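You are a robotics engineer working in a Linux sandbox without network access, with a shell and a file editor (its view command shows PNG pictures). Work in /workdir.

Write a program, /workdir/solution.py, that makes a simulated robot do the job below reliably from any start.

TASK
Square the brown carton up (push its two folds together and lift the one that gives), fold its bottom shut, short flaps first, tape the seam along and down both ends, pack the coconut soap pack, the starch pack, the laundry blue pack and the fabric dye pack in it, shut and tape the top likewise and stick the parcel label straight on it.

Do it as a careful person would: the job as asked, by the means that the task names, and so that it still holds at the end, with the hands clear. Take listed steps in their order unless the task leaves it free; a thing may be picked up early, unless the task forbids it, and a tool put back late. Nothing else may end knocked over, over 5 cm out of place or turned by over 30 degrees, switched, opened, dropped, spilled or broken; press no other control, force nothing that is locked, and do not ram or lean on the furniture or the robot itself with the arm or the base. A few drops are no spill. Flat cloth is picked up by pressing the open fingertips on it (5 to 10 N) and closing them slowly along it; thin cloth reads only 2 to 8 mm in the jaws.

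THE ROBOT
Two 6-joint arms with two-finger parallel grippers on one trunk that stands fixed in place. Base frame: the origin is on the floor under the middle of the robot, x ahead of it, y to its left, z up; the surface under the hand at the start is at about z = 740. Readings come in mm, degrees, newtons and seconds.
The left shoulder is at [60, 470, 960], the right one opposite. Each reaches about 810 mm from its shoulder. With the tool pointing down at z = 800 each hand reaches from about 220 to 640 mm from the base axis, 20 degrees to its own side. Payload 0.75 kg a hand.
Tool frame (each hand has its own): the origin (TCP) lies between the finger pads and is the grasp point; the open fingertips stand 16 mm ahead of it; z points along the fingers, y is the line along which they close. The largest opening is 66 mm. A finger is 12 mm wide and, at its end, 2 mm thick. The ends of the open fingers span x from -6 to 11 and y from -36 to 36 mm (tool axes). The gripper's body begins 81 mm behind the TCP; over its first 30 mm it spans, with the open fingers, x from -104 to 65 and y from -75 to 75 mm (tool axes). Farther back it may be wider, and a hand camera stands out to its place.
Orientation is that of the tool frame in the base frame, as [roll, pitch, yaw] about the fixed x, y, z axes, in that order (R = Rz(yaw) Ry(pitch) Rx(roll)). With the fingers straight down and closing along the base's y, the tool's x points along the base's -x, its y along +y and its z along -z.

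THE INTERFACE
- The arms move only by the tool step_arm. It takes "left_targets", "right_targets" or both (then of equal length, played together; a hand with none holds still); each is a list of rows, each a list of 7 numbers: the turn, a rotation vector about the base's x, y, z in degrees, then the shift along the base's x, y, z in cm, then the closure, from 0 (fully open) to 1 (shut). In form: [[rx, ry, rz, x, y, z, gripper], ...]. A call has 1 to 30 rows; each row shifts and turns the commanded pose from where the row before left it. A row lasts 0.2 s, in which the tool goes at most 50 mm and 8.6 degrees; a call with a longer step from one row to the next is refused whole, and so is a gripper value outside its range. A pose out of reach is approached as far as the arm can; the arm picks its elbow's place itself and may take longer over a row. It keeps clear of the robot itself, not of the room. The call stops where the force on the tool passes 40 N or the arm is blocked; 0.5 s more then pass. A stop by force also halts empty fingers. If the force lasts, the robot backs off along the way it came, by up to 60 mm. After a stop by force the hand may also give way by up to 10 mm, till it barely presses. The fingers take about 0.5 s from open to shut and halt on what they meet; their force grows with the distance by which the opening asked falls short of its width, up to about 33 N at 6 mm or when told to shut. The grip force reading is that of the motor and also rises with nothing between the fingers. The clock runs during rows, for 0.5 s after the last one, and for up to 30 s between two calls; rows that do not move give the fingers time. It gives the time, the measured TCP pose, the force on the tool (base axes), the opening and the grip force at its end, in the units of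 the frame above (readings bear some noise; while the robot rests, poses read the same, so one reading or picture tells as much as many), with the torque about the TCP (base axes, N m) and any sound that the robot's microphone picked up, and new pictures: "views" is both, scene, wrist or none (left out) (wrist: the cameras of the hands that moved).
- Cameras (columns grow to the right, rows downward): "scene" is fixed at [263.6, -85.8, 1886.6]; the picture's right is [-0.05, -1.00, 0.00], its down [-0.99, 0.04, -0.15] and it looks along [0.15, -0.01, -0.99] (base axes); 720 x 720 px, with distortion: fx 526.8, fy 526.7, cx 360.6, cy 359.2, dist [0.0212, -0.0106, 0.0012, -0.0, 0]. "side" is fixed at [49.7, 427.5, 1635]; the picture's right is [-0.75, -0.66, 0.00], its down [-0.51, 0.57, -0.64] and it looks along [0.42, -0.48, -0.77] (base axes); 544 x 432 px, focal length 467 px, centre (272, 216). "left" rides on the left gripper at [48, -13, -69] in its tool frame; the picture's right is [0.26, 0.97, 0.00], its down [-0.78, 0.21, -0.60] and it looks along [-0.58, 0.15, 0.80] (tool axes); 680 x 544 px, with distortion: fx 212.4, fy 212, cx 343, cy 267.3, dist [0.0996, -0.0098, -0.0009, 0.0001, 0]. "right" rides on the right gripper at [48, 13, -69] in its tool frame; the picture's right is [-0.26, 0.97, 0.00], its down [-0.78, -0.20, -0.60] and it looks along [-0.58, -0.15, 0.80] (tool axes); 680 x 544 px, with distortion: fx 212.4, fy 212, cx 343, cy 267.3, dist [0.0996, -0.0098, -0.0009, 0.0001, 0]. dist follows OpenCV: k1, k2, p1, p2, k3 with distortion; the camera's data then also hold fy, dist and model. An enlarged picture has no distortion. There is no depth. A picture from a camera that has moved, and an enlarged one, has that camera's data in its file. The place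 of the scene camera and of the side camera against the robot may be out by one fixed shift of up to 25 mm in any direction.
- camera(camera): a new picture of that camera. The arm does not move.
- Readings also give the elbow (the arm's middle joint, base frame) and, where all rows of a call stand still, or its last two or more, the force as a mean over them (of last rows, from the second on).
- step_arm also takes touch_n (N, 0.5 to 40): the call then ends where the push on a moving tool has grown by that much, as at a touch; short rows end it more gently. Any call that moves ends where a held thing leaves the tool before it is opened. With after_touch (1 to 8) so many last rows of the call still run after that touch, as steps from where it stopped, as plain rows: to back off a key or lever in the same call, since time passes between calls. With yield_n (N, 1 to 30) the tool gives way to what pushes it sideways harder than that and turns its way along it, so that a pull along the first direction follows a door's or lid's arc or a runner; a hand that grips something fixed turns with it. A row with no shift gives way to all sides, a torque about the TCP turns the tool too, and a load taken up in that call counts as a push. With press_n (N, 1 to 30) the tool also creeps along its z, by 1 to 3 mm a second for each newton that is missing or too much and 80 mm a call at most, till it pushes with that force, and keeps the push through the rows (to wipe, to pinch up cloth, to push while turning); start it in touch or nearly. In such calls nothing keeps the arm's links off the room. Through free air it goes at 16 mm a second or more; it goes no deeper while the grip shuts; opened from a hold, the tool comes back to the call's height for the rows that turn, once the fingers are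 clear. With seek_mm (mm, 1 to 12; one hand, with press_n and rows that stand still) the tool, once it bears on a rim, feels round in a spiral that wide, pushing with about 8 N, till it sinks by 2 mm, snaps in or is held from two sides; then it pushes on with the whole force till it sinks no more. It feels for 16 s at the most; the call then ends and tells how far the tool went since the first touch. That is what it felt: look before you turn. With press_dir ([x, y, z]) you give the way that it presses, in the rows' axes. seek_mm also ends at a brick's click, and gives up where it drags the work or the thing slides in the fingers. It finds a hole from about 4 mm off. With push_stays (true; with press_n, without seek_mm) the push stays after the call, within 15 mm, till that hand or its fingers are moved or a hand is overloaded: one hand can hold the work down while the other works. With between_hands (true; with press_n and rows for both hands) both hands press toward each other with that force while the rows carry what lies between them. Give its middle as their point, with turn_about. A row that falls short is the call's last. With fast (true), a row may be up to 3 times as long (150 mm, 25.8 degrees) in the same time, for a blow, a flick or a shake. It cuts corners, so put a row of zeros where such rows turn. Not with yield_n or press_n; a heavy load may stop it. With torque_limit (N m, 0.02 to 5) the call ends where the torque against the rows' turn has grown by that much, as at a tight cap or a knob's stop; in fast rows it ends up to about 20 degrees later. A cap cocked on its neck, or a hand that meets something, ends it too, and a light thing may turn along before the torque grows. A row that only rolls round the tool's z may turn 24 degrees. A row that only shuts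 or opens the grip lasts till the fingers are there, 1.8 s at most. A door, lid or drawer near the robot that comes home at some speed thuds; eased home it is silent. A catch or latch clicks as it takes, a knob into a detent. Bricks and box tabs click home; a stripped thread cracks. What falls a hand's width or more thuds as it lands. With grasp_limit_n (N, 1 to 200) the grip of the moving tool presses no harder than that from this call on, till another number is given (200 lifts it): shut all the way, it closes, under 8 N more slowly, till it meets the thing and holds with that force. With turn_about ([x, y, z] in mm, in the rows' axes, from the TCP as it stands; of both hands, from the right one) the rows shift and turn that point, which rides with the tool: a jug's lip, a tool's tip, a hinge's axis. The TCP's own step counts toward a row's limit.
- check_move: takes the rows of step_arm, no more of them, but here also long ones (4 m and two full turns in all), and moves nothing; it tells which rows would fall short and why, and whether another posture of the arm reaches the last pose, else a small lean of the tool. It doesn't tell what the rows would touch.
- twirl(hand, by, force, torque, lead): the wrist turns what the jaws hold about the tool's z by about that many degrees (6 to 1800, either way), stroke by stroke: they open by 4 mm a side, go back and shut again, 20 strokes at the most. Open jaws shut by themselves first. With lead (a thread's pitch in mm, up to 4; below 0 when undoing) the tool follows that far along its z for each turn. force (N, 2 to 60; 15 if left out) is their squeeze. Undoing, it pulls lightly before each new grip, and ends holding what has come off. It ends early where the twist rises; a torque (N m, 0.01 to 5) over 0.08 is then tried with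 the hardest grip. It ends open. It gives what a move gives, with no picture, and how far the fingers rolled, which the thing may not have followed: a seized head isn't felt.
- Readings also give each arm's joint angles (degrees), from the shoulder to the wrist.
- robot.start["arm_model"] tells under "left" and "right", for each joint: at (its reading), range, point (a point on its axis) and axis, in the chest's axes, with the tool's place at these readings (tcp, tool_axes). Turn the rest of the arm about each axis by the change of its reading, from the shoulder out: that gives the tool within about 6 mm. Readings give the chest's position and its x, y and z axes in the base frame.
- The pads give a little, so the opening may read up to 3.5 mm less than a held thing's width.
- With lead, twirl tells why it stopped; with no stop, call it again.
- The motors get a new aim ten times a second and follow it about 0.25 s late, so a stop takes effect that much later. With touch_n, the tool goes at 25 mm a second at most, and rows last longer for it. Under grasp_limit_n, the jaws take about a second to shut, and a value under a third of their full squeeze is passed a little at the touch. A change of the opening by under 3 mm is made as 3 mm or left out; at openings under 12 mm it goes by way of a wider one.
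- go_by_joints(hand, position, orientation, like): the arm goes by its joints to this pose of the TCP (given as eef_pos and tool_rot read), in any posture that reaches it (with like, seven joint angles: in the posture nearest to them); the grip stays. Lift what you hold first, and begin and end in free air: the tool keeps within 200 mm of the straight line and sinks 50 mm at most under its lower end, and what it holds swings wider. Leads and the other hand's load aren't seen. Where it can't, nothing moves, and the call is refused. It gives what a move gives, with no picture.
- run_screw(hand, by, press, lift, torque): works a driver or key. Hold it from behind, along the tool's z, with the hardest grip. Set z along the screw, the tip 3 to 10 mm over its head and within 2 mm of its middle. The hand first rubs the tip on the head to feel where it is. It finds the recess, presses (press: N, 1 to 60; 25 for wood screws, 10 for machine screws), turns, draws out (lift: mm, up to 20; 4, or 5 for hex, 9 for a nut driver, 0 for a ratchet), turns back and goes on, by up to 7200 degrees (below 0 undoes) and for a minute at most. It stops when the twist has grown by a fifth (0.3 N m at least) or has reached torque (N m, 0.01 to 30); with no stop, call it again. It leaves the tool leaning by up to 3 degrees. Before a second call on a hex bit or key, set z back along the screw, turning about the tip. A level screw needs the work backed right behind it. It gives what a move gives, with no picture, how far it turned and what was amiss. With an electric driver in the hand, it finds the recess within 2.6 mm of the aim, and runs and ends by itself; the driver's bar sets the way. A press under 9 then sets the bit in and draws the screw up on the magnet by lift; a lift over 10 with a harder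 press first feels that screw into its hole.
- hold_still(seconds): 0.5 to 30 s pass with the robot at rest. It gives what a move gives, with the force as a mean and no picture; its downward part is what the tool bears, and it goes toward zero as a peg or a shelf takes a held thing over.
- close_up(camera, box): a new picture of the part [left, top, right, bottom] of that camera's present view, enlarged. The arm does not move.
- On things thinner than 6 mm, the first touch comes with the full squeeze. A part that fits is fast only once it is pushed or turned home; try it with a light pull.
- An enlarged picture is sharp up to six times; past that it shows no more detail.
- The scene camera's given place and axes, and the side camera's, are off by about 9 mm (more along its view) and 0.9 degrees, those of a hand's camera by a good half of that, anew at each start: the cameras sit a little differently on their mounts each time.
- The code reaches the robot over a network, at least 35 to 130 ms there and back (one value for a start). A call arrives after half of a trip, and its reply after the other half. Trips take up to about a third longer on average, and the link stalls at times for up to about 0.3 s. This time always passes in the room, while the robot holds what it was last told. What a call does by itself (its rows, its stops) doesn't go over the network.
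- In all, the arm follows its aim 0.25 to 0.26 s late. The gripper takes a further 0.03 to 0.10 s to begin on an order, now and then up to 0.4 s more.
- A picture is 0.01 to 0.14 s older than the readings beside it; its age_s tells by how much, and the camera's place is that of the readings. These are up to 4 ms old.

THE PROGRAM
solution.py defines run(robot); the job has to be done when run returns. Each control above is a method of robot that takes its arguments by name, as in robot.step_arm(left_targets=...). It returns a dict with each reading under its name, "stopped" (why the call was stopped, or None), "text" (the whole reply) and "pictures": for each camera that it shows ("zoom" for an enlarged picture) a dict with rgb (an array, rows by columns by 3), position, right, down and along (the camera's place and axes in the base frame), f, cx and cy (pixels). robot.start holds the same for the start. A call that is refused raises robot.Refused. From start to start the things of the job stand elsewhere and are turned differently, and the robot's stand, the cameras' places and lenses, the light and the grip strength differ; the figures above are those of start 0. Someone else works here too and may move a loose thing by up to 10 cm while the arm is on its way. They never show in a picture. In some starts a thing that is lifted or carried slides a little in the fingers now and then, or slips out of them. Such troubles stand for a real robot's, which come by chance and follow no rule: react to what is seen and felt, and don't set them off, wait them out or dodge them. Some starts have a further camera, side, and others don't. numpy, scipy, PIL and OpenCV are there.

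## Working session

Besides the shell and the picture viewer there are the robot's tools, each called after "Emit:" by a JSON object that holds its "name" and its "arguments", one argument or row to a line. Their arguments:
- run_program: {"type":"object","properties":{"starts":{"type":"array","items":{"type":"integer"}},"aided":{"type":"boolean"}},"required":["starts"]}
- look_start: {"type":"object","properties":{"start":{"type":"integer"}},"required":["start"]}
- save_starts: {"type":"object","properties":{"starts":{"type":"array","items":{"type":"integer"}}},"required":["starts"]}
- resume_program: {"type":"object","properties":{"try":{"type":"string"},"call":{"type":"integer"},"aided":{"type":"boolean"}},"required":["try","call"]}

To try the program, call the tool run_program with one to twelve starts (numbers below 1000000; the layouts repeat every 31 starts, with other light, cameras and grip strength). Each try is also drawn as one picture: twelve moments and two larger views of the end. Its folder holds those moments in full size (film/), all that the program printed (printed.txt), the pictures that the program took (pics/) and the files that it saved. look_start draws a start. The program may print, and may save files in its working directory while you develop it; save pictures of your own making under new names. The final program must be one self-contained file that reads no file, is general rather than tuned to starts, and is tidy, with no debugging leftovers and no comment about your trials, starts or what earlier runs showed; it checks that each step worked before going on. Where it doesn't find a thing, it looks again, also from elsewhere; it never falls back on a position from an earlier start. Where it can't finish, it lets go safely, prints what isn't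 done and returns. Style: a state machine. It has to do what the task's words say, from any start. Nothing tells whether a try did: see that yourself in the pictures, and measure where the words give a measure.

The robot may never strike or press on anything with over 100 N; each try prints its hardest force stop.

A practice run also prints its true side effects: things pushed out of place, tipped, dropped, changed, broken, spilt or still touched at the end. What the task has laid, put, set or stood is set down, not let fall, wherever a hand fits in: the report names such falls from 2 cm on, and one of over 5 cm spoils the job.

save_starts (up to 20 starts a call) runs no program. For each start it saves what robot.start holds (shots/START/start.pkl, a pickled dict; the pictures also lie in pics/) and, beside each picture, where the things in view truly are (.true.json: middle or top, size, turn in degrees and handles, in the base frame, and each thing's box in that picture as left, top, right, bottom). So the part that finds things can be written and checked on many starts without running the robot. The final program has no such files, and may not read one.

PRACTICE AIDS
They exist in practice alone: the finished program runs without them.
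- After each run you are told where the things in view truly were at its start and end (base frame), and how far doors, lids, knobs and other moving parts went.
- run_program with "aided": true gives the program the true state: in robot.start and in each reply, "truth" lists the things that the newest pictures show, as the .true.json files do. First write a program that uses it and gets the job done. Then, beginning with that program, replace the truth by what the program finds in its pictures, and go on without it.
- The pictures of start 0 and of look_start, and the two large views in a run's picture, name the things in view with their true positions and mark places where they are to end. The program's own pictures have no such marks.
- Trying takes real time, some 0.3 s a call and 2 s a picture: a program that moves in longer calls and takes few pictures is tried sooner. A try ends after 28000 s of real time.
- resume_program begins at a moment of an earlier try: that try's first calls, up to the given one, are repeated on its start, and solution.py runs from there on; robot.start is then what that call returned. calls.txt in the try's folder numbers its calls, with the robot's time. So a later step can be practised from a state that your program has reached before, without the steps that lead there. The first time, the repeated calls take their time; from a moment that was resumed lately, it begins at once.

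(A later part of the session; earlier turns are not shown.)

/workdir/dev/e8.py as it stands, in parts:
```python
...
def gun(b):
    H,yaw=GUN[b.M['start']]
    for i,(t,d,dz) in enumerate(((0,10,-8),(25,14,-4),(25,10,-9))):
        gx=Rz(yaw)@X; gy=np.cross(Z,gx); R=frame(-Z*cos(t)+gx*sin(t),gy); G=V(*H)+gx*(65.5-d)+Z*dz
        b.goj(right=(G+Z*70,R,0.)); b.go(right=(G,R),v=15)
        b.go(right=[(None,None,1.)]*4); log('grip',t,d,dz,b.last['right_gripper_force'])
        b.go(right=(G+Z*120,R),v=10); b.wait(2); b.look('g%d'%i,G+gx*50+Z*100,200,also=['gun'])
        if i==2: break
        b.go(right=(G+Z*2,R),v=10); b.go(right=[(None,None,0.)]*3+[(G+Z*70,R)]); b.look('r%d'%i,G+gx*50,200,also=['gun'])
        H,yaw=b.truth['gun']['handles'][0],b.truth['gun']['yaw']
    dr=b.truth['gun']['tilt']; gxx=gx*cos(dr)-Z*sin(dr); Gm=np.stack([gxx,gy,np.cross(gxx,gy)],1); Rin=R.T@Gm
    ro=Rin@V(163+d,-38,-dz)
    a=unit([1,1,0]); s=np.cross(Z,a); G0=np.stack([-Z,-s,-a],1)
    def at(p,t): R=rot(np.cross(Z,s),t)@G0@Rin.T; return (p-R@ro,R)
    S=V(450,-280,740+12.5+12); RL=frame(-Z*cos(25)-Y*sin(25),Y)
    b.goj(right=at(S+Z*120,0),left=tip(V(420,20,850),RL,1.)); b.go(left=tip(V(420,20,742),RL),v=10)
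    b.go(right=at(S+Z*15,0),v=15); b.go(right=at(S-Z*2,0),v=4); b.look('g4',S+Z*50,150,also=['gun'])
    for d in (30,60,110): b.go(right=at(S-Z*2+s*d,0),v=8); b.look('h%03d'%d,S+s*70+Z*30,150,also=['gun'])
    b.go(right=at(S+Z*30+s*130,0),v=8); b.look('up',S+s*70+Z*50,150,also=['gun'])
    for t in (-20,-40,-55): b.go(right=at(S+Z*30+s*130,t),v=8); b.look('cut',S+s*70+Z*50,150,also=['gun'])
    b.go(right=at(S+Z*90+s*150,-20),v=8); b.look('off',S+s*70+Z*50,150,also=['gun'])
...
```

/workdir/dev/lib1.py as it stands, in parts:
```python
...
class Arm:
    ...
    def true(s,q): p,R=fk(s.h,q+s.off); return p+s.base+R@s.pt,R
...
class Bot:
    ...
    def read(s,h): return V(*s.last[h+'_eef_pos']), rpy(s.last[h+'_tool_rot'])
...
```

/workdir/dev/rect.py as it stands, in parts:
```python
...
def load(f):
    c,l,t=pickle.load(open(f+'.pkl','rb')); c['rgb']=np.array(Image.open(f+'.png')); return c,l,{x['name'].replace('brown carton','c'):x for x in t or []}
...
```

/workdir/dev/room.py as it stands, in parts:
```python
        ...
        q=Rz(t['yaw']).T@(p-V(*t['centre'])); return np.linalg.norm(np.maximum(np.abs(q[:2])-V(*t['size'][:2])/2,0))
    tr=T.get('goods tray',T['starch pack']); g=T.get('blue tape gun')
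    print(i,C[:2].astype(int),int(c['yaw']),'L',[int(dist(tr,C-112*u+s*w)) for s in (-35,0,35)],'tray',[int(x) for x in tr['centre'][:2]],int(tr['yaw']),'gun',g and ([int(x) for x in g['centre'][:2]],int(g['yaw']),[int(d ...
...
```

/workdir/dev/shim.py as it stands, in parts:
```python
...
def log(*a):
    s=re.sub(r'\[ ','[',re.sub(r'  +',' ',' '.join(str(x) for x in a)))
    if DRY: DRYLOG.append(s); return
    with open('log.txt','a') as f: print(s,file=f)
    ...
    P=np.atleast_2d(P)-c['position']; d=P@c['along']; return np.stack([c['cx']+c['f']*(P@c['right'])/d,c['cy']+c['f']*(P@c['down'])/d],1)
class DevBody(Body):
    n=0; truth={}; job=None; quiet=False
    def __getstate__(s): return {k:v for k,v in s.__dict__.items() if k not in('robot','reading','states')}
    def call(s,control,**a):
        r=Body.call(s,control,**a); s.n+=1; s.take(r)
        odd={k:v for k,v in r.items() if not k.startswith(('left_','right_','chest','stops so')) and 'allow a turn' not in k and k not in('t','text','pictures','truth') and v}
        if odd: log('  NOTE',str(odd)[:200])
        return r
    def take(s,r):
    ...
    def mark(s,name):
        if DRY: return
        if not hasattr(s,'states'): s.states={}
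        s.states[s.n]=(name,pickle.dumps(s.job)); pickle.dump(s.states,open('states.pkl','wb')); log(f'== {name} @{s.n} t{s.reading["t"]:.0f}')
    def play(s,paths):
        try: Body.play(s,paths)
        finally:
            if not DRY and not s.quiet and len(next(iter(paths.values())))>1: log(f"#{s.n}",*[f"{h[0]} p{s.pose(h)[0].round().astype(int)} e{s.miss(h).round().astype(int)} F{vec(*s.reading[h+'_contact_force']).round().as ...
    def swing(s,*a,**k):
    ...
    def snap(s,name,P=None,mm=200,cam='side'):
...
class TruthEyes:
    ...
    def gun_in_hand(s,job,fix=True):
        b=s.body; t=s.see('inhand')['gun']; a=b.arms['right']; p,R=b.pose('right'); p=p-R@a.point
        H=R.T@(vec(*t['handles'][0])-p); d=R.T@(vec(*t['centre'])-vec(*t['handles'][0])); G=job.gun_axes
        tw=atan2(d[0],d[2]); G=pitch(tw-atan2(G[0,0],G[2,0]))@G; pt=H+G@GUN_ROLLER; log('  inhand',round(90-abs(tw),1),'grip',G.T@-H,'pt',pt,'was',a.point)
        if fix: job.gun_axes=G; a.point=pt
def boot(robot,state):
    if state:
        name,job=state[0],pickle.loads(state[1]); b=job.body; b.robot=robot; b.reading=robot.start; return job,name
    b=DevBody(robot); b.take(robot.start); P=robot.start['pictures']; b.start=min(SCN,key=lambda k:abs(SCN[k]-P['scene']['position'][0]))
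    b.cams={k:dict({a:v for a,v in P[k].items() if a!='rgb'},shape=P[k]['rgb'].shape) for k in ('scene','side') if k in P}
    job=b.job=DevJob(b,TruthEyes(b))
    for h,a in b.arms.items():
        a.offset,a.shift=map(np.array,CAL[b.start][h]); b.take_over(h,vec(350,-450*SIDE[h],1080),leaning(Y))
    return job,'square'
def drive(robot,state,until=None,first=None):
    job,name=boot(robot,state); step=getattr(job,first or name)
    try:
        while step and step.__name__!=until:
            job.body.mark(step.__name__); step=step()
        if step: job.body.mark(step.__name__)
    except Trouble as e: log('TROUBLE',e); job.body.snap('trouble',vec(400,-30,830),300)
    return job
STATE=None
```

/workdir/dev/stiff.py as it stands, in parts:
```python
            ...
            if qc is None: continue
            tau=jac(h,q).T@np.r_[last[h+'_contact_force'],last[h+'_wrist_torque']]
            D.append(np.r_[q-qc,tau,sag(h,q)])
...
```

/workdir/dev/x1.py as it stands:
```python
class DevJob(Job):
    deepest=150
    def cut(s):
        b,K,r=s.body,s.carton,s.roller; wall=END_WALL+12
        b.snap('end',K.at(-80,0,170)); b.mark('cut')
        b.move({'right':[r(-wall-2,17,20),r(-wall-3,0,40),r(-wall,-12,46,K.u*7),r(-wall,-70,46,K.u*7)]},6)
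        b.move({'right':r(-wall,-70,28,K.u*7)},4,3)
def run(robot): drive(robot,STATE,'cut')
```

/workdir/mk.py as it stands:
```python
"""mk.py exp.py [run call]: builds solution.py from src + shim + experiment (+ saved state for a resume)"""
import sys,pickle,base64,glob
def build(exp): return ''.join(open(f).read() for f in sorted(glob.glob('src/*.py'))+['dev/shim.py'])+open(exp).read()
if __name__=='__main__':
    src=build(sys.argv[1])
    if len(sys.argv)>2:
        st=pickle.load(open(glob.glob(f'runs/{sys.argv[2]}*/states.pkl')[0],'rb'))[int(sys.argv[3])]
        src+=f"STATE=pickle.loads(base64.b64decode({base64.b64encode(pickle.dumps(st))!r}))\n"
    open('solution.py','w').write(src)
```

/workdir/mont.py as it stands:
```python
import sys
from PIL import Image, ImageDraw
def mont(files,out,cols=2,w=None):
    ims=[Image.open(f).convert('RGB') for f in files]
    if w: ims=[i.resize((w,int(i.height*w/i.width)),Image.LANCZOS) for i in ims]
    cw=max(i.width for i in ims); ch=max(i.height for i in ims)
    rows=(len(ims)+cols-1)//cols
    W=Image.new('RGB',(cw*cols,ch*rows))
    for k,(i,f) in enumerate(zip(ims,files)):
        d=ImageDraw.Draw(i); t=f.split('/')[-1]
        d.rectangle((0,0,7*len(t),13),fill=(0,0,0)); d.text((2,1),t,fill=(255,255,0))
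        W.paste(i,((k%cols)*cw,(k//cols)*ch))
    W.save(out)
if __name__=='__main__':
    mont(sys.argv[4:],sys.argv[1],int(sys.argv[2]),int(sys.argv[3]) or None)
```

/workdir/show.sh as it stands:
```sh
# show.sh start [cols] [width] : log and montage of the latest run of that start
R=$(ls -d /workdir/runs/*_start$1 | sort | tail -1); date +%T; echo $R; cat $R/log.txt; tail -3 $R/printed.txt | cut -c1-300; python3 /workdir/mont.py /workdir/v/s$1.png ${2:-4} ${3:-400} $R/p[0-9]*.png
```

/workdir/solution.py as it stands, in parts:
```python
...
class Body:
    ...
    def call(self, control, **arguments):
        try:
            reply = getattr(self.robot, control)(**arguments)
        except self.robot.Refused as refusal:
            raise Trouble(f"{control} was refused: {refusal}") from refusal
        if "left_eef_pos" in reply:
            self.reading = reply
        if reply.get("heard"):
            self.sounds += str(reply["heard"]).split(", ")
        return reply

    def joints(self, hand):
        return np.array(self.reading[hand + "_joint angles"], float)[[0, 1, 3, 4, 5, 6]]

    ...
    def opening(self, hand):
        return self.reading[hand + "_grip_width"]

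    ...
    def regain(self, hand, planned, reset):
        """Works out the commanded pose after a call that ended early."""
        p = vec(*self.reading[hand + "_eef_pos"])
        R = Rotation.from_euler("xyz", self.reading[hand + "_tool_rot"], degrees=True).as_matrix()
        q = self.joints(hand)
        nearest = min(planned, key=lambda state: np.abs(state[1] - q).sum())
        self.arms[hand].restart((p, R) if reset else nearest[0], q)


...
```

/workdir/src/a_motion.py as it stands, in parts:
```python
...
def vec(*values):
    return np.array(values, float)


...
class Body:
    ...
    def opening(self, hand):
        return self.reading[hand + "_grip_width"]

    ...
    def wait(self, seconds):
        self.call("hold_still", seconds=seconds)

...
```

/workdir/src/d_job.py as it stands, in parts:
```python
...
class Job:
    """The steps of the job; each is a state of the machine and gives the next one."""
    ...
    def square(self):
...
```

```bash
cd /workdir; python3 - <<'E'
p='dev/shim.py'; s=open(p).read()
s=s.replace("class DevBody(Body):",'''import io
GL=globals()
class Pk(pickle.Pickler):
    def persistent_id(s,o): return o.__name__ if isinstance(o,type) and GL.get(o.__name__) is o and o.__module__==GL['__name__'] else None
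class Upk(pickle.Unpickler):
    def persistent_load(s,n): return GL[n]
def dumps(o): f=io.BytesIO(); Pk(f).dump(o); return f.getvalue()
class DevBody(Body):''')
s=s.replace("pickle.dumps(s.job)","dumps(s.job)").replace("pickle.loads(state[1])","Upk(io.BytesIO(state[1])).load()")
open(p,'w').write(s)
E
cat > dev/fake.py <<'E'
"""smoke test of solution.py with a kinematic robot: python3 dev/fake.py [start]"""
import sys,os,pickle,json,runpy,glob,numpy as np
from scipy.spatial.transform import Rotation as Rot
st=int(sys.argv[1]) if len(sys.argv)>1 else 15
os.makedirs('/tmp/fake',exist_ok=True); W='/workdir'; os.chdir('/tmp/fake'); [os.remove(f) for f in glob.glob('*')]
G=runpy.run_path(W+'/solution.py')
class Robot:
    class Refused(Exception): pass
    def __init__(s):
        s.start=pickle.load(open(f'{W}/shots/{st}/start.pkl','rb')); d={}
        for f in glob.glob(f'{W}/shots/{st}/pics/*.true.json'):
            t=json.load(open(f)); d.update({x['name']:x for x in (t if isinstance(t,list) else t['things'])})
        d.setdefault('blue tape gun',dict(name='blue tape gun',centre=[451,-364,769],yaw=0,handles=[[357,-381,769]]))
        for k,v in d.items():
            if k.endswith(' wall') and 'now' in v: v['now']=85 if 'left' in k or 'right' in k else 95
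        s.start['truth']=list(d.values()); s.P={h:(np.array(s.start[h+'_eef_pos']),Rot.from_euler('xyz',s.start[h+'_tool_rot'],degrees=True).as_matrix()) for h in('left','right')}; s.t=0; s.w=3
    def rep(s,pics={}):
        r=dict(t=s.t,stopped=None,text='',pictures=pics,truth=s.start['truth'],heard='rip')
        for h,(p,R) in s.P.items():
            q=G['inverse'](h,p,R); r.update({h+'_eef_pos':list(p),h+'_tool_rot':list(Rot.from_matrix(R).as_euler('xyz',degrees=True)),h+'_joint angles':list(np.insert(q,2,0)),h+'_contact_force':[0,0,0],h+'_wrist_torque':[0,0,0],h+'_grip_width':3 if h=='left' else 22,h+'_gripper_force':0})
        return r
    def go_by_joints(s,hand,position,orientation,like=None): s.P[hand]=np.array(position),Rot.from_euler('xyz',orientation,degrees=True).as_matrix(); return s.rep()
    def step_arm(s,left_targets=None,right_targets=None,**k):
        json.dumps([left_targets,right_targets,k])
        for h,rows in (('left',left_targets),('right',right_targets)):
            for r in rows or []:
                assert np.linalg.norm(r[:3])<=8.6 and np.linalg.norm(r[3:6])<=5 and 0<=r[6]<=1 and len(rows)<=30
                p,R=s.P[h]; s.P[h]=p+np.array(r[3:6])*10,Rot.from_rotvec(r[:3],degrees=True).as_matrix()@R
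        s.t+=.2*len(left_targets or right_targets)+.6; return s.rep()
    def hold_still(s,seconds): s.t+=seconds; return s.rep()
    def camera(s,camera): return s.rep({camera:s.start['pictures'][camera]})
    def close_up(s,camera,box): json.dumps(box); return s.rep({'zoom':s.start['pictures'][camera]})
G['run'](Robot()); L=open('log.txt').read().splitlines() if os.path.exists('log.txt') else []
print(*[l[:150] for l in L if l.startswith(('==','TROU'))],sep='\n')
E
python3 mk.py dev/x1.py; python3 dev/fake.py 2>&1 | tail -12
```

```text
== square @2 t0
== stand_up @20 t48
== fold_short_flaps @32 t72
== fold_long_flaps @43 t95
TROUBLE the left arm can't reach [552. -30. 1026.]
```

Emit:
{"name": "run_program", "arguments": {
  "starts": [0,4,15],
  "aided": true
}}

```text
start 0: the program ran to its end; ended at 178 s after 71 calls; force stops 0; side effects: tape gun is still touched; carton back bottom is still touched; picture: runs/034_start0/film.png
truly, at the start (base frame, mm): brown carton middle [407.0, -59.0, 742.0], turned -99.0 degrees; coconut soap pack middle [347.0, 238.0, 762.0], turned 37.0 degrees; brown carton inside top [363.0, -53.0, 818.0], turned -99.0 degrees; starch pack middle [400.0, 168.0, 761.0], turned 37.0 degrees; laundry blue pack middle [449.0, 315.0, 759.0], turned 37.0 degrees; fabric dye pack middle [502.0, 245.0, 758.0], turned 37.0 degrees; parcel label middle [483.0, -575.0, 815.0], turned -115.0 degrees; goods tray middle [425.0, 241.0, 745.0], turned -53.0 degrees; brown carton back bottom flap middle [296.0, -194.0, 751.0], turned to 0.0 degrees (shut 90.0, open 0.0); brown carton back wall middle [384.0, -208.0, 751.0], turned to 178.0 degrees (shut 90.0, open 0.0); brown carton front bottom flap middle [319.0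, -46.0, 742.0], turned to 0.0 degrees (shut 90.0, open 0.0); brown carton left bottom flap middle [328.0, -12.0, 748.0], turned to 0.0 degrees (shut 90.0, open 0.0); brown carton left wall middle [412.0, -25.0, 748.0], turned to 2.0 degrees (shut 90.0, open 0.0); brown carton back top flap middle [472.0, -221.0, 751.0], turned to 0.0 degrees (shut 90.0, open 0.0); brown carton front top flap middle [495.0, -73.0, 742.0], turned to 0.0 degrees (shut 90.0, open 0.0); brown carton left top flap middle [496.0, -38.0, 748.0], turned to 0.0 degrees (shut 90.0, open 0.0)
truly, at the end (base frame, mm): brown carton middle [339.0, -130.0, 866.0], turned -35.0 degrees; coconut soap pack middle [347.0, 238.0, 762.0], turned 37.0 degrees; brown carton inside top [382.0, -67.0, 911.0], turned -35.0 degrees; starch pack middle [394.0, 146.0, 761.0], turned 36.0 degrees; laundry blue pack middle [449.0, 315.0, 759.0], turned 37.0 degrees; fabric dye pack middle [502.0, 245.0, 758.0], turned 37.0 degrees; parcel label middle [483.0, -575.0, 815.0], turned -115.0 degrees; brown carton back bottom flap middle [403.0, -34.0, 917.0], turned to 90.5 degrees (shut 90.0, open 0.0); blue tape gun middle [326.0, -18.0, 1079.0], turned -36.0 degrees; brown carton left bottom flap middle [321.0, -24.0, 911.0], turned to 93.2 degrees (shut 90.0, open 0.0); brown carton back wall middle [425.0, -3.0, 866.0], turned to 89.3 degrees (shut 90.0, open 0.0); brown carton left wall middle [290.0, -3.0, 866.0], turned to 90.7 degrees (shut 90.0, open 0.0); brown carton front bottom flap middle [360.0, -99.0, 917.0], turned to 90.4 degrees (shut 90.0, open 0.0); brown carton right bottom flap middle [442.0, -109.0, 912.0], turned to 92.3 degrees (shut 90.0, open 0.0); brown carton back top flap middle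 [425.0, -2.0, 778.0], turned to -1.3 degrees (shut 90.0, open 0.0); brown carton left top flap middle [290.0, -3.0, 781.0], turned to -0.0 degrees (shut 90.0, open 0.0)
truly, parts that move: brown carton back bottom flap turns from 90 (shut) to 0 (open) degrees: 0 at the start, -7.6 to 90.5 on the way, 90.5 at the end; brown carton back wall turns from 90 (shut) to 0 (open) degrees: 178 at the start, 45 to 178 on the way, 89.3 at the end; brown carton front bottom flap turns from 90 (shut) to 0 (open) degrees: 0 at the start, -1.5 to 90.5 on the way, 90.4 at the end; brown carton left bottom flap turns from 90 (shut) to 0 (open) degrees: 0 at the start, 0 to 149.4 on the way, 93.2 at the end; brown carton left wall turns from 90 (shut) to 0 (open) degrees: 2 at the start, 2 to 135 on the way, 90.7 at the end; brown carton back top flap turns from 90 (shut) to 0 (open) degrees: 0 at the start, -1.3 to 0.7 on the way, -1.3 at the end; brown carton front top flap turns from 90 (shut) to 0 (open) degrees: 0 at the start, 0 to 3.9 on the way, 3.9 at the end; brown carton left top flap turns from 90 (shut) to 0 (open) degrees: 0 at the start, 0 to 0 on the way, -0 at the end

start 4: the program ran to its end; ended at 145 s after 60 calls; force stops 0; side effects: tape gun is still touched; picture: runs/034_start4/film.png
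truly, at the start (base frame, mm): brown carton middle [446.0, 40.0, 742.0], turned -90.0 degrees; coconut soap pack middle [499.0, 308.0, 762.0], turned 55.0 degrees; brown carton inside top [401.0, 40.0, 818.0], turned -90.0 degrees; starch pack middle [572.0, 259.0, 761.0], turned 55.0 degrees; laundry blue pack middle [572.0, 414.0, 759.0], turned 55.0 degrees; fabric dye pack middle [644.0, 364.0, 758.0], turned 55.0 degrees; parcel label middle [420.0, -472.0, 815.0], turned -90.0 degrees; brown carton back bottom flap middle [357.0, -110.0, 751.0], turned to 0.0 degrees (shut 90.0, open 0.0); brown carton back wall middle [446.0, -110.0, 751.0], turned to 178.0 degrees (shut 90.0, open 0.0); brown carton front bottom flap middle [357.0, 40.0, 742.0], turned to 0.0 degrees (shut 90.0, open 0.0); brown carton left bottom flap middle [361.0, 75.0, 748.0], turned to 0.0 degrees (shut 90.0, open 0.0); brown carton left wall middle [446.0, 75.0, 748.0], turned to 2.0 degrees (shut 90.0, open 0.0); brown carton back top flap middle [535.0, -110.0, 751.0], turned to 0.0 degrees (shut 90.0, open 0.0); goods tray middle [572.0, 336.0, 745.0], turned -35.0 degrees; brown carton left top flap middle [531.0, 75.0, 748.0], turned to 0.0 degrees (shut 90.0, open 0.0); brown carton front top flap middle [535.0, 40.0, 742.0], turned to 0.0 degrees (shut 90.0, open 0.0)
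truly, at the end (base frame, mm): brown carton middle [346.0, -94.0, 866.0], turned -35.0 degrees; coconut soap pack middle [500.0, 311.0, 762.0], turned 55.0 degrees; brown carton inside top [389.0, -31.0, 911.0], turned -35.0 degrees; starch pack middle [572.0, 259.0, 761.0], turned 55.0 degrees; laundry blue pack middle [572.0, 414.0, 759.0], turned 55.0 degrees; fabric dye pack middle [644.0, 364.0, 758.0], turned 55.0 degrees; parcel label middle [420.0, -472.0, 815.0], turned -90.0 degrees; label feeder middle [446.0, -472.0, 777.0], turned -90.0 degrees; brown carton right wall middle [480.0, -93.0, 866.0], turned to 91.3 degrees (shut 90.0, open 0.0); brown carton right bottom flap middle [448.0, -73.0, 914.0], turned to 88.1 degrees (shut 90.0, open 0.0); brown carton front bottom flap middle [363.0, -70.0, 941.0], turned to 51.8 degrees (shut 90.0, open 0.0); blue tape gun middle [222.0, -315.0, 754.0], turned -32.0 degrees; brown carton right top flap middle [480.0, -93.0, 782.0], turned to -0.0 degrees (shut 90.0, open 0.0); carton leaflet middle [746.0, -420.0, 873.0], turned -90.0 degrees; brown carton front top flap middle [346.0, -94.0, 778.0], turned to 0.3 degrees (shut 90.0, open 0.0); brown carton back bottom flap middle [413.0, 10.0, 941.0], turned to 51.8 degrees (shut 90.0, open 0.0)
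truly, parts that move: brown carton back bottom flap turns from 90 (shut) to 0 (open) degrees: 0 at the start, -8.2 to 90.4 on the way, 51.8 at the end; brown carton back wall turns from 90 (shut) to 0 (open) degrees: 178 at the start, 45 to 178 on the way, 88.7 at the end; brown carton front bottom flap turns from 90 (shut) to 0 (open) degrees: 0 at the start, -1.5 to 90.4 on the way, 51.8 at the end; brown carton left bottom flap turns from 90 (shut) to 0 (open) degrees: 0 at the start, 0 to 141.4 on the way, 88.1 at the end; brown carton left wall turns from 90 (shut) to 0 (open) degrees: 2 at the start, 2 to 135 on the way, 91.3 at the end; brown carton back top flap turns from 90 (shut) to 0 (open) degrees: 0 at the start, 0 to 0.9 on the way, 0.6 at the end; brown carton left top flap turns from 90 (shut) to 0 (open) degrees: 0 at the start, 0 to 0 on the way, -0 at the end; brown carton front top flap turns from 90 (shut) to 0 (open) degrees: 0 at the start, -0.2 to 0.6 on the way, 0.3 at the end

start 15: the program ran to its end; ended at 167 s after 72 calls; force stops 0; side effects: tape gun is still touched; carton back bottom is still touched; carton front bottom is still touched; picture: runs/034_start15/film.png
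truly, at the start (base frame, mm): brown carton middle [446.0, -10.0, 742.0], turned -90.0 degrees; coconut soap pack middle [427.0, 347.0, 762.0], turned -34.0 degrees; brown carton inside top [401.0, -10.0, 818.0], turned -90.0 degrees; starch pack middle [377.0, 274.0, 761.0], turned -34.0 degrees; laundry blue pack middle [533.0, 274.0, 759.0], turned -34.0 degrees; fabric dye pack middle [483.0, 202.0, 758.0], turned -34.0 degrees; parcel label middle [420.0, -522.0, 815.0], turned -90.0 degrees; brown carton back bottom flap middle [357.0, -160.0, 751.0], turned to 0.0 degrees (shut 90.0, open 0.0); brown carton back wall middle [446.0, -160.0, 751.0], turned to 178.0 degrees (shut 90.0, open 0.0); brown carton front bottom flap middle [357.0, -10.0, 742.0], turned to 0.0 degrees (shut 90.0, open 0.0); brown carton left bottom flap middle [361.0, 25.0, 748.0], turned to 0.0 degrees (shut 90.0, open 0.0); goods tray middle [455.0, 274.0, 745.0], turned -124.0 degrees; brown carton left wall middle [446.0, 25.0, 748.0], turned to 2.0 degrees (shut 90.0, open 0.0); brown carton back top flap middle [535.0, -160.0, 751.0], turned to 0.0 degrees (shut 90.0, open 0.0); brown carton front top flap middle [535.0, -10.0, 742.0], turned to 0.0 degrees (shut 90.0, open 0.0); brown carton left top flap middle [531.0, 25.0, 748.0], turned to 0.0 degrees (shut 90.0, open 0.0)
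truly, at the end (base frame, mm): brown carton middle [326.0, -97.0, 866.0], turned -30.0 degrees; coconut soap pack middle [427.0, 347.0, 762.0], turned -34.0 degrees; brown carton inside top [364.0, -30.0, 911.0], turned -30.0 degrees; starch pack middle [377.0, 274.0, 761.0], turned -34.0 degrees; laundry blue pack middle [533.0, 274.0, 759.0], turned -34.0 degrees; fabric dye pack middle [483.0, 202.0, 758.0], turned -34.0 degrees; parcel label middle [420.0, -522.0, 815.0], turned -90.0 degrees; brown carton left bottom flap middle [301.0, 6.0, 913.0], turned to 89.9 degrees (shut 90.0, open 0.0); blue tape gun middle [467.0, -106.0, 1053.0], turned -19.0 degrees; brown carton front bottom flap middle [345.0, -64.0, 917.0], turned to 90.2 degrees (shut 90.0, open 0.0); brown carton back bottom flap middle [385.0, 3.0, 917.0], turned to 90.2 degrees (shut 90.0, open 0.0); brown carton left wall middle [268.0, 25.0, 866.0], turned to 89.5 degrees (shut 90.0, open 0.0); brown carton back wall middle [404.0, 36.0, 866.0], turned to 90.5 degrees (shut 90.0, open 0.0); brown carton right bottom flap middle [429.0, -67.0, 913.0], turned to 89.9 degrees (shut 90.0, open 0.0); brown carton left top flap middle [268.0, 25.0, 782.0], turned to -0.0 degrees (shut 90.0, open 0.0); brown carton front top flap middle [326.0, -96.0, 778.0], turned to 1.4 degrees (shut 90.0, open 0.0)
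truly, parts that move: brown carton back bottom flap turns from 90 (shut) to 0 (open) degrees: 0 at the start, -8.1 to 90.7 on the way, 90.2 at the end; brown carton back wall turns from 90 (shut) to 0 (open) degrees: 178 at the start, 45 to 178 on the way, 90.5 at the end; brown carton front bottom flap turns from 90 (shut) to 0 (open) degrees: 0 at the start, -1.5 to 90.7 on the way, 90.2 at the end; brown carton left bottom flap turns from 90 (shut) to 0 (open) degrees: 0 at the start, 0 to 148.3 on the way, 89.9 at the end; brown carton left wall turns from 90 (shut) to 0 (open) degrees: 2 at the start, 2 to 135 on the way, 89.5 at the end; brown carton back top flap turns from 90 (shut) to 0 (open) degrees: 0 at the start, -2.1 to 0.4 on the way, -0.4 at the end; brown carton front top flap turns from 90 (shut) to 0 (open) degrees: 0 at the start, 0 to 3.8 on the way, 1.4 at the end; brown carton left top flap turns from 90 (shut) to 0 (open) degrees: 0 at the start, 0 to 0 on the way, -0 at the end
```

```bash
cd /workdir; sh show.sh 0 4 400 | cut -c1-170; sh show.sh 4 | tail -22 | cut -c1-200; sh show.sh 15 | tail -24| cut -c1-200
```

```text
19:12:56
/workdir/runs/034_start0
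== square @2 t3
 T bW178 ([407, -59, 742], -99.0, 0)
#5 l p[424 59 746] e[-2 0 -2] F[-9 8 5] g0 r p[362 -325 747] e[-3 -1 -2] F[1 0 4] g13
#6 l p[427 56 741] e[1 -2 5] F[-10 11 12] g0 r p[363 -325 742] e[-2 -1 4] F[-9 -8 29] g13
#7 l p[425 54 742] e[0 -1 1] F[-2 1 -5] g0 r p[365 -318 747] e[-1 -1 -2] F[-7 -4 3] g13
#8 l p[426 54 744] e[1 -2 2] F[0 1 -6] g0 r p[367 -317 749] e[1 0 -3] F[-9 -4 3] g13
#9 l p[435 55 744] e[12 12 2] F[-13 24 13] g0 r p[371 -307 746] e[1 -17 -5] F[-14 -26 10] g13
#10 r p[370 -304 767] e[-1 -19 -7] F[-6 -23 -8] g13
#11 l p[434 56 742] e[10 8 1] F[14 -4 -3] g0 r p[374 -283 832] e[2 -6 0] F[-2 -6 -7] g13
#12 l p[431 55 743] e[6 6 1] F[9 -3 -5] g0 r p[384 -225 880] e[3 -4 1] F[-9 -10 6] g13
#13 l p[428 61 779] e[2 1 2] F[8 -5 -6] g0 r p[396 -142 894] e[3 1 6] F[-7 -6 7] g13
#14 l p[423 7 777] e[7 5 -1] F[-8 12 6] g0 r p[387 -202 895] e[2 -1 7] F[8 6 4] g13
#15 l p[440 139 937] e[2 0 -1] F[1 0 -8] g0 r p[392 -165 888] e[3 6 7] F[-7 -5 9] g13
#16 r p[405 -107 850] e[6 2 11] F[-8 -11 13] g13
#18 r p[380 -232 890] e[0 0 1] F[10 7 -3] g13
#19 r p[365 -331 959] e[1 0 2] F[1 1 -7] g13
== stand_up @20 t52
 T bW91 rW89 ([410, -99, 742], -99.0, 0)
#23 l p[321 -89 893] e[1 -1 0] F[-3 11 5] g50
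#25 l p[446 -6 983] e[2 0 -1] F[-7 10 -2] g2
#26 l p[446 -5 954] e[2 1 -2] F[15 -18 4] g2
#28 l p[423 11 1027] e[0 -2 -4] F[2 -2 -6] g26
== fold_short_flaps @29 t74
 T rW85 ([330, -108, 866], -43.0, 90)
#32 l p[339 37 983] e[1 0 -1] F[-1 1 5] g60 r p[484 -98 982] e[0 1 -2] F[18 11 3] g60
#33 l p[371 2 968] e[-4 -1 2] F[-11 18 -1] g47 r p[456 -71 969] e[9 -7 2] F[18 7 4] g46
#34 l p[379 -2 921] e[-1 -1 5] F[-9 15 3] g39 r p[447 -63 918] e[5 -3 2] F[6 1 5] g39
#35 l p[358 23 868] e[4 1 2] F[2 -1 3] g0 r p[465 -79 866] e[-3 5 0] F[2 3 6] g0
#37 l p[365 12 1000] e[1 -1 -1] F[2 -1 -4] g0 r p[460 -74 997] e[2 1 -4] F[0 0 -6] g0
== fold_long_flaps @38 t98
 T rB84 rW87 ([332, -111, 866], -44.0, 90)
#41 l p[469 6 970] e[0 0 -4] F[1 -2 5] g0 r p[308 -122 972] e[1 1 -2] F[2 1 4] g0
#45 l p[406 -41 924] e[4 2 5] F[-2 4 30] g0 r p[371 -75 919] e[-3 -1 0] F[3 -3 21] g0
#47 l p[418 -37 1005] e[0 0 -2] F[-2 1 -5] g0 r p[358 -78 1012] e[-1 1 4] F[0 -1 -6] g0
== fetch_gun @48 t122
 T fB52 rB88 rW91 ([340, -124, 866], -36.0, 90)
#51 r p[433 -425 746] e[0 0 2] F[2 2 5] g66
#54 r p[477 -429 852] e[2 -1 2] F[-13 -1 -3] g22
#56 r p[475 -429 960] e[0 -1 0] F[1 1 -11] g22
== hold_flaps @56 t141
 T fB52 rB88 rW91 ([340, -124, 866], -36.0, 90)
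#59 l p[316 -11 965] e[0 0 -1] F[0 -1 4] g56
#60 l p[314 -13 924] e[-1 -2 1] F[-4 1 31] g32
== tape @60 t149
 T bB90 bW89 fB90 lB92 lW91 rB91 ([338, -127, 866], -36.0, 90)
 inhand 42.7 grip [50.3 0.4 -11. ] pt [143.1 33.4 117.3] was [152.2 33. 95.6]
#63 r p[500 -147 854] e[0 -2 -5] F[15 5 -2] g22
 NOTE {'heard': 'rip, rip'}
#67 r p[482 -129 913] e[-3 6 2] F[5 -2 -12] g22
 NOTE {'heard': 'rip, rip'}
#68 r p[393 -70 931] e[5 -6 0] F[6 5 6] g23
 NOTE {'heard': 'rip'}
#69 l p[379 14 946] e[2 -1 2] F[-10 8 0] g0
#70 l p[379 15 922] e[1 0 0] F[1 2 27] g0
 NOTE {'heard': 'rip, rip'}
#71 r p[308 -2 931] e[8 -2 0] F[-1 -9 3] g22
== cut @71 t178
#28 l p[444 22 957] e[0 -1 1] F[13 -14 4] g2
#30 l p[423 38 1030] e[0 -4 -1] F[0 2 -8] g26
== fold_short_flaps @31 t77
 T lW86 rW86 ([332, -82, 866], -44.0, 90)
#34 l p[341 63 984] e[0 -1 0] F[1 -4 6] g59 r p[485 -73 980] e[0 0 -4] F[20 14 4] g60
#36 l p[373 27 969] e[-3 -3 3] F[-7 8 3] g47 r p[457 -46 971] e[8 -7 4] F[20 11 5] g47
#37 l p[382 20 924] e[0 -5 8] F[0 -5 9] g39 r p[451 -38 924] e[7 -4 8] F[6 1 7] g39
#38 l p[360 46 870] e[3 -3 4] F[2 -1 4] g0 r p[466 -52 872] e[-3 6 6] F[1 4 7] g0
#40 l p[364 37 1000] e[-3 -3 -1] F[1 1 -8] g0 r p[460 -50 1003] e[1 -1 2] F[-6 -3 -7] g0
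== fold_long_flaps @41 t101
 T lB83 lW88 rB84 rW88 ([331, -80, 866], -45.0, 90)
#44 l p[467 35 975] e[0 -2 2] F[2 -2 5] g0 r p[306 -90 975] e[0 0 2] F[3 1 5] g0
#48 l p[403 -10 924] e[2 2 5] F[1 1 27] g0 r p[369 -43 918] e[-2 -1 -1] F[8 2 23] g0
#50 l p[417 -7 1008] e[0 -1 0] F[-1 1 -8] g0 r p[357 -48 1008] e[0 1 0] F[0 0 -7] g0
== fetch_gun @51 t125
 T bB52 fB52 lB88 lW91 rB88 rW91 ([346, -94, 866], -35.0, 90)
#54 r p[413 -338 744] e[-3 1 -1] F[-2 0 5] g66
#57 r p[460 -341 851] e[2 0 2] F[-13 -4 -3] g22
 NOTE {'stopped': 'stopped in row 8 (right hand): the held thing left the tool; the commanded pose is now the measured one', 'stopped in row 8 (right hand)': 'the held thing left the tool; the command
#59
TROUBLE stopped in row 8 (right hand): the held thing left the tool; the commanded pose is now the measured one
 T bB52 fB52 lB88 rW91 ([346, -94, 866], -35.0, 90)
== fold_long_flaps @42 t99
 T lW88 rB82 rW88 ([331, -100, 866], -44.0, 90)
#45 l p[467 16 975] e[-1 -1 1] F[2 -1 4] g0 r p[306 -112 976] e[0 -1 3] F[2 1 5] g0
#47 l p[402 -32 926] e[1 0 7] F[0 2 29] g0 r p[369 -66 917] e[-4 -3 -2] F[1 -3 21] g0
#49 l p[416 -26 1006] e[0 0 -2] F[0 -1 -5] g0 r p[358 -69 1007] e[1 -1 -1] F[2 1 -7] g0
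== fetch_gun @50 t120
 T fB52 rB88 rW91 ([343, -116, 866], -35.0, 90)
#53 r p[411 -389 746] e[-5 1 1] F[2 0 5] g66
#57 r p[460 -396 849] e[1 -3 -1] F[-12 -1 -2] g22
#59 r p[462 -397 958] e[3 -4 -2] F[1 1 -11] g22
== hold_flaps @59 t140
 T fB52 rB88 rW91 ([343, -116, 866], -35.0, 90)
#62 l p[314 -3 965] e[-2 1 -1] F[-1 2 4] g56
#65 l p[315 -6 926] e[-1 -2 3] F[-7 2 33] g32
== tape @65 t150
 T bB91 bW90 fB91 lB95 lW90 rB95 ([341, -119, 866], -35.0, 90)
 inhand 38.9 grip [53.4 0. -10. ] pt [147.6 33. 106.2] was [152.2 33. 95.6]
#68 r p[505 -137 851] e[1 -3 -8] F[20 7 -4] g22
 NOTE {'heard': 'rip, rip'}
#70 r p[487 -118 911] e[-2 6 0] F[8 -1 -11] g22
 NOTE {'stopped': 'stopped in row 24 (right hand): the arm was blocked; the commanded pose is now the measured one', 'heard': 'rip, rip', 'stopped in row 24 (right hand)': 'the arm was blocked; the co
#71
TROUBLE stopped in row 24 (right hand): the arm was blocked; the commanded pose is now the measured one
 T bB90 bW90 fB90 lB90 lW90 rB90 ([329, -99, 866], -30.0, 90)
```

View /workdir/v/s0.png

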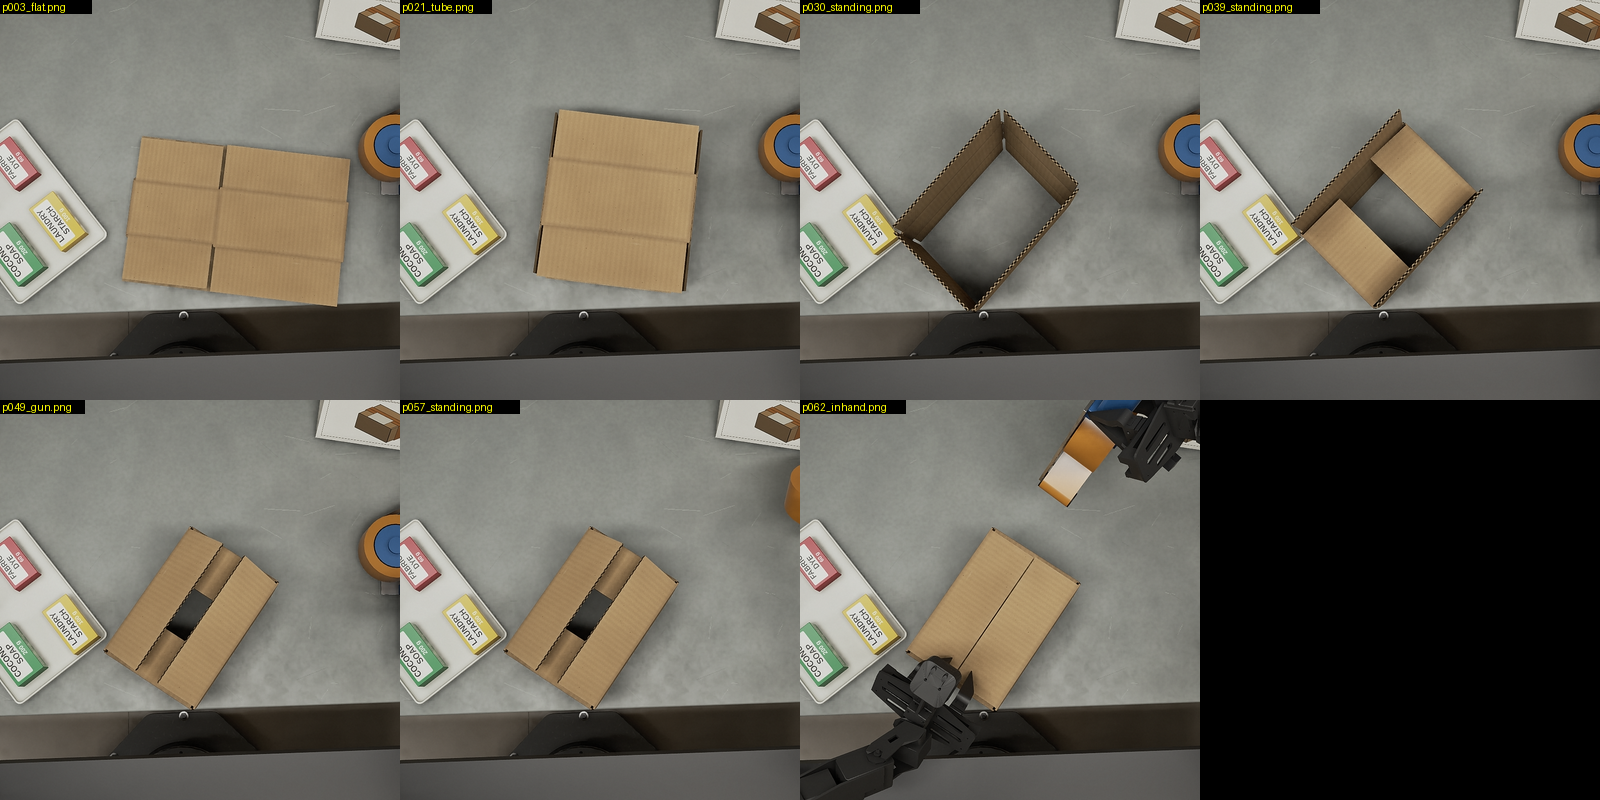

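```bash
cd /workdir
cat > dev/x2.py <<'E'
class DevJob(Job):
    deepest=150
    def probe(s,name):
        b=s.body; log(name,'force',b.reading['right_gripper_force'],b.opening('right')); s.eyes.gun_in_hand(s,False); t=b.truth['gun']; log('   ',t['centre'],t['tilt'],t['handles'][0]); b.snap(name,vec(*t['centre']),200)
    def fetch_gun(s):
        b=s.body; mv,gr=b.move,b.grip
        def move(*a,**k):
            mv(*a,**k)
            if s.gun_axes is not None: s.probe('move')
        def grip(*a,**k):
            r=gr(*a,**k); log('grip',b.reading['right_gripper_force'],r)
            if s.gun_axes is not None: s.probe('grip'); b.wait(1.5); s.probe('wait')
            return r
        b.move,b.grip=move,grip
        try: Job.fetch_gun(s)
        finally: del b.move,b.grip
def run(robot): drive(robot,STATE)
E
python3 mk.py dev/x2.py 034_start4 51; sed -n 53,60p runs/034_start4/calls.txt | cut -c1-200
```

```text
53 130.8 s step_arm
54 133.0 s step_arm
55 133.8 s step_arm
56 137.7 s step_arm
57 141.3 s step_arm
58 142.3 s step_arm
59 145.2 s step_arm
60 145.3 s close_up
```

Emit:
{"name": "resume_program", "arguments": {
  "try": "034_start4",
  "call": 51,
  "aided": true
}}

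```text
start 4: the program ran to its end; ended at 149 s after 16 calls; force stops 0; side effects: tape gun is still touched; picture: runs/035_start4/film.png
truly, at the start (base frame, mm): brown carton middle [446.0, 40.0, 742.0], turned -90.0 degrees; coconut soap pack middle [499.0, 308.0, 762.0], turned 55.0 degrees; brown carton inside top [401.0, 40.0, 818.0], turned -90.0 degrees; starch pack middle [572.0, 259.0, 761.0], turned 55.0 degrees; laundry blue pack middle [572.0, 414.0, 759.0], turned 55.0 degrees; fabric dye pack middle [644.0, 364.0, 758.0], turned 55.0 degrees; parcel label middle [420.0, -472.0, 815.0], turned -90.0 degrees; brown carton back bottom flap middle [357.0, -110.0, 751.0], turned to 0.0 degrees (shut 90.0, open 0.0); brown carton back wall middle [446.0, -110.0, 751.0], turned to 178.0 degrees (shut 90.0, open 0.0); brown carton front bottom flap middle [357.0, 40.0, 742.0], turned to 0.0 degrees (shut 90.0, open 0.0); brown carton left bottom flap middle [361.0, 75.0, 748.0], turned to 0.0 degrees (shut 90.0, open 0.0); brown carton left wall middle [446.0, 75.0, 748.0], turned to 2.0 degrees (shut 90.0, open 0.0); brown carton back top flap middle [535.0, -110.0, 751.0], turned to 0.0 degrees (shut 90.0, open 0.0); goods tray middle [572.0, 336.0, 745.0], turned -35.0 degrees; brown carton left top flap middle [531.0, 75.0, 748.0], turned to 0.0 degrees (shut 90.0, open 0.0); brown carton front top flap middle [535.0, 40.0, 742.0], turned to 0.0 degrees (shut 90.0, open 0.0)
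truly, at the end (base frame, mm): brown carton middle [346.0, -94.0, 866.0], turned -35.0 degrees; coconut soap pack middle [500.0, 311.0, 762.0], turned 55.0 degrees; brown carton inside top [389.0, -31.0, 911.0], turned -35.0 degrees; starch pack middle [572.0, 259.0, 761.0], turned 55.0 degrees; laundry blue pack middle [572.0, 414.0, 759.0], turned 55.0 degrees; fabric dye pack middle [644.0, 364.0, 758.0], turned 55.0 degrees; parcel label middle [420.0, -472.0, 815.0], turned -90.0 degrees; label feeder middle [446.0, -472.0, 777.0], turned -90.0 degrees; blue tape gun middle [276.0, -364.0, 788.0], turned -24.0 degrees; brown carton right wall middle [480.0, -93.0, 866.0], turned to 91.3 degrees (shut 90.0, open 0.0); brown carton right bottom flap middle [448.0, -73.0, 914.0], turned to 88.1 degrees (shut 90.0, open 0.0); brown carton front bottom flap middle [363.0, -70.0, 941.0], turned to 51.8 degrees (shut 90.0, open 0.0); brown carton right top flap middle [480.0, -93.0, 782.0], turned to -0.0 degrees (shut 90.0, open 0.0); carton leaflet middle [746.0, -420.0, 873.0], turned -90.0 degrees; brown carton front top flap middle [346.0, -94.0, 778.0], turned to 0.3 degrees (shut 90.0, open 0.0); brown carton back bottom flap middle [413.0, 10.0, 941.0], turned to 51.8 degrees (shut 90.0, open 0.0)
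truly, parts that move: brown carton back bottom flap turns from 90 (shut) to 0 (open) degrees: 0 at the start, -8.2 to 90.4 on the way, 51.8 at the end; brown carton back wall turns from 90 (shut) to 0 (open) degrees: 178 at the start, 45 to 178 on the way, 88.7 at the end; brown carton front bottom flap turns from 90 (shut) to 0 (open) degrees: 0 at the start, -1.5 to 90.4 on the way, 51.8 at the end; brown carton left bottom flap turns from 90 (shut) to 0 (open) degrees: 0 at the start, 0 to 141.4 on the way, 88.1 at the end; brown carton left wall turns from 90 (shut) to 0 (open) degrees: 2 at the start, 2 to 135 on the way, 91.3 at the end; brown carton back top flap turns from 90 (shut) to 0 (open) degrees: 0 at the start, 0 to 0.9 on the way, 0.6 at the end; brown carton left top flap turns from 90 (shut) to 0 (open) degrees: 0 at the start, 0 to 0 on the way, -0 at the end; brown carton front top flap turns from 90 (shut) to 0 (open) degrees: 0 at the start, -0.2 to 1.4 on the way, 0.3 at the end
```

```bash
cd /workdir; sh show.sh 4 3 520 | cut -c1-200
```

```text
19:21:27
/workdir/runs/035_start4
== fetch_gun @51 t125
 T bB52 fB52 lB88 lW91 rB88 rW91 ([346, -94, 866], -35.0, 90)
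#54 r p[416 -337 745] e[0 2 1] F[4 1 3] g66
grip 9.8 21.9
#57 r p[458 -340 851] e[0 1 1] F[-12 -4 -4] g22
move force 11.4 21.9
 T bB52 bW89 fB52 rB88 rW91 ([346, -94, 866], -35.0, 90)
 inhand 36.8 grip [50.9 0.1 -11.9] pt [154.5 33.1 100.8] was [0. 0. 16.]
 [500.0, -324.0, 851.0] 37 [424.0, -339.0, 907.0]
 T bB52 bW89 fB52 lB88 rW91 ([346, -94, 866], -35.0, 90)
grip 33.1 21.9
grip force 33.1 21.9
 T bB52 bW89 fB52 rB88 rW91 ([346, -94, 866], -35.0, 90)
 inhand 36.8 grip [51. -0.1 -11.8] pt [154.4 32.9 100.8] was [0. 0. 16.]
 [500.0, -324.0, 851.0] 37 [424.0, -339.0, 907.0]
 T bB52 bW89 fB52 lB88 rW91 ([346, -94, 866], -35.0, 90)
wait force 32.5 21.9
 T bB52 bW89 fB52 rB88 rW91 ([346, -94, 866], -35.0, 90)
 inhand 37.2 grip [50.7 0.3 -12.1] pt [154.2 33.3 101.7] was [0. 0. 16.]
 [500.0, -324.0, 851.0] 37 [425.0, -339.0, 907.0]
 T bB52 bW89 fB52 lB88 rW91 ([346, -94, 866], -35.0, 90)
 NOTE {'stopped': 'stopped in row 8 (right hand): the held thing left the tool; the commanded pose is now the measured one', 'stopped in row 8 (right hand)': 'the held thing left the tool; the command
#66
TROUBLE stopped in row 8 (right hand): the held thing left the tool; the commanded pose is now the measured one
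 T bB52 fB52 lB88 rW91 ([346, -94, 866], -35.0, 90)
```

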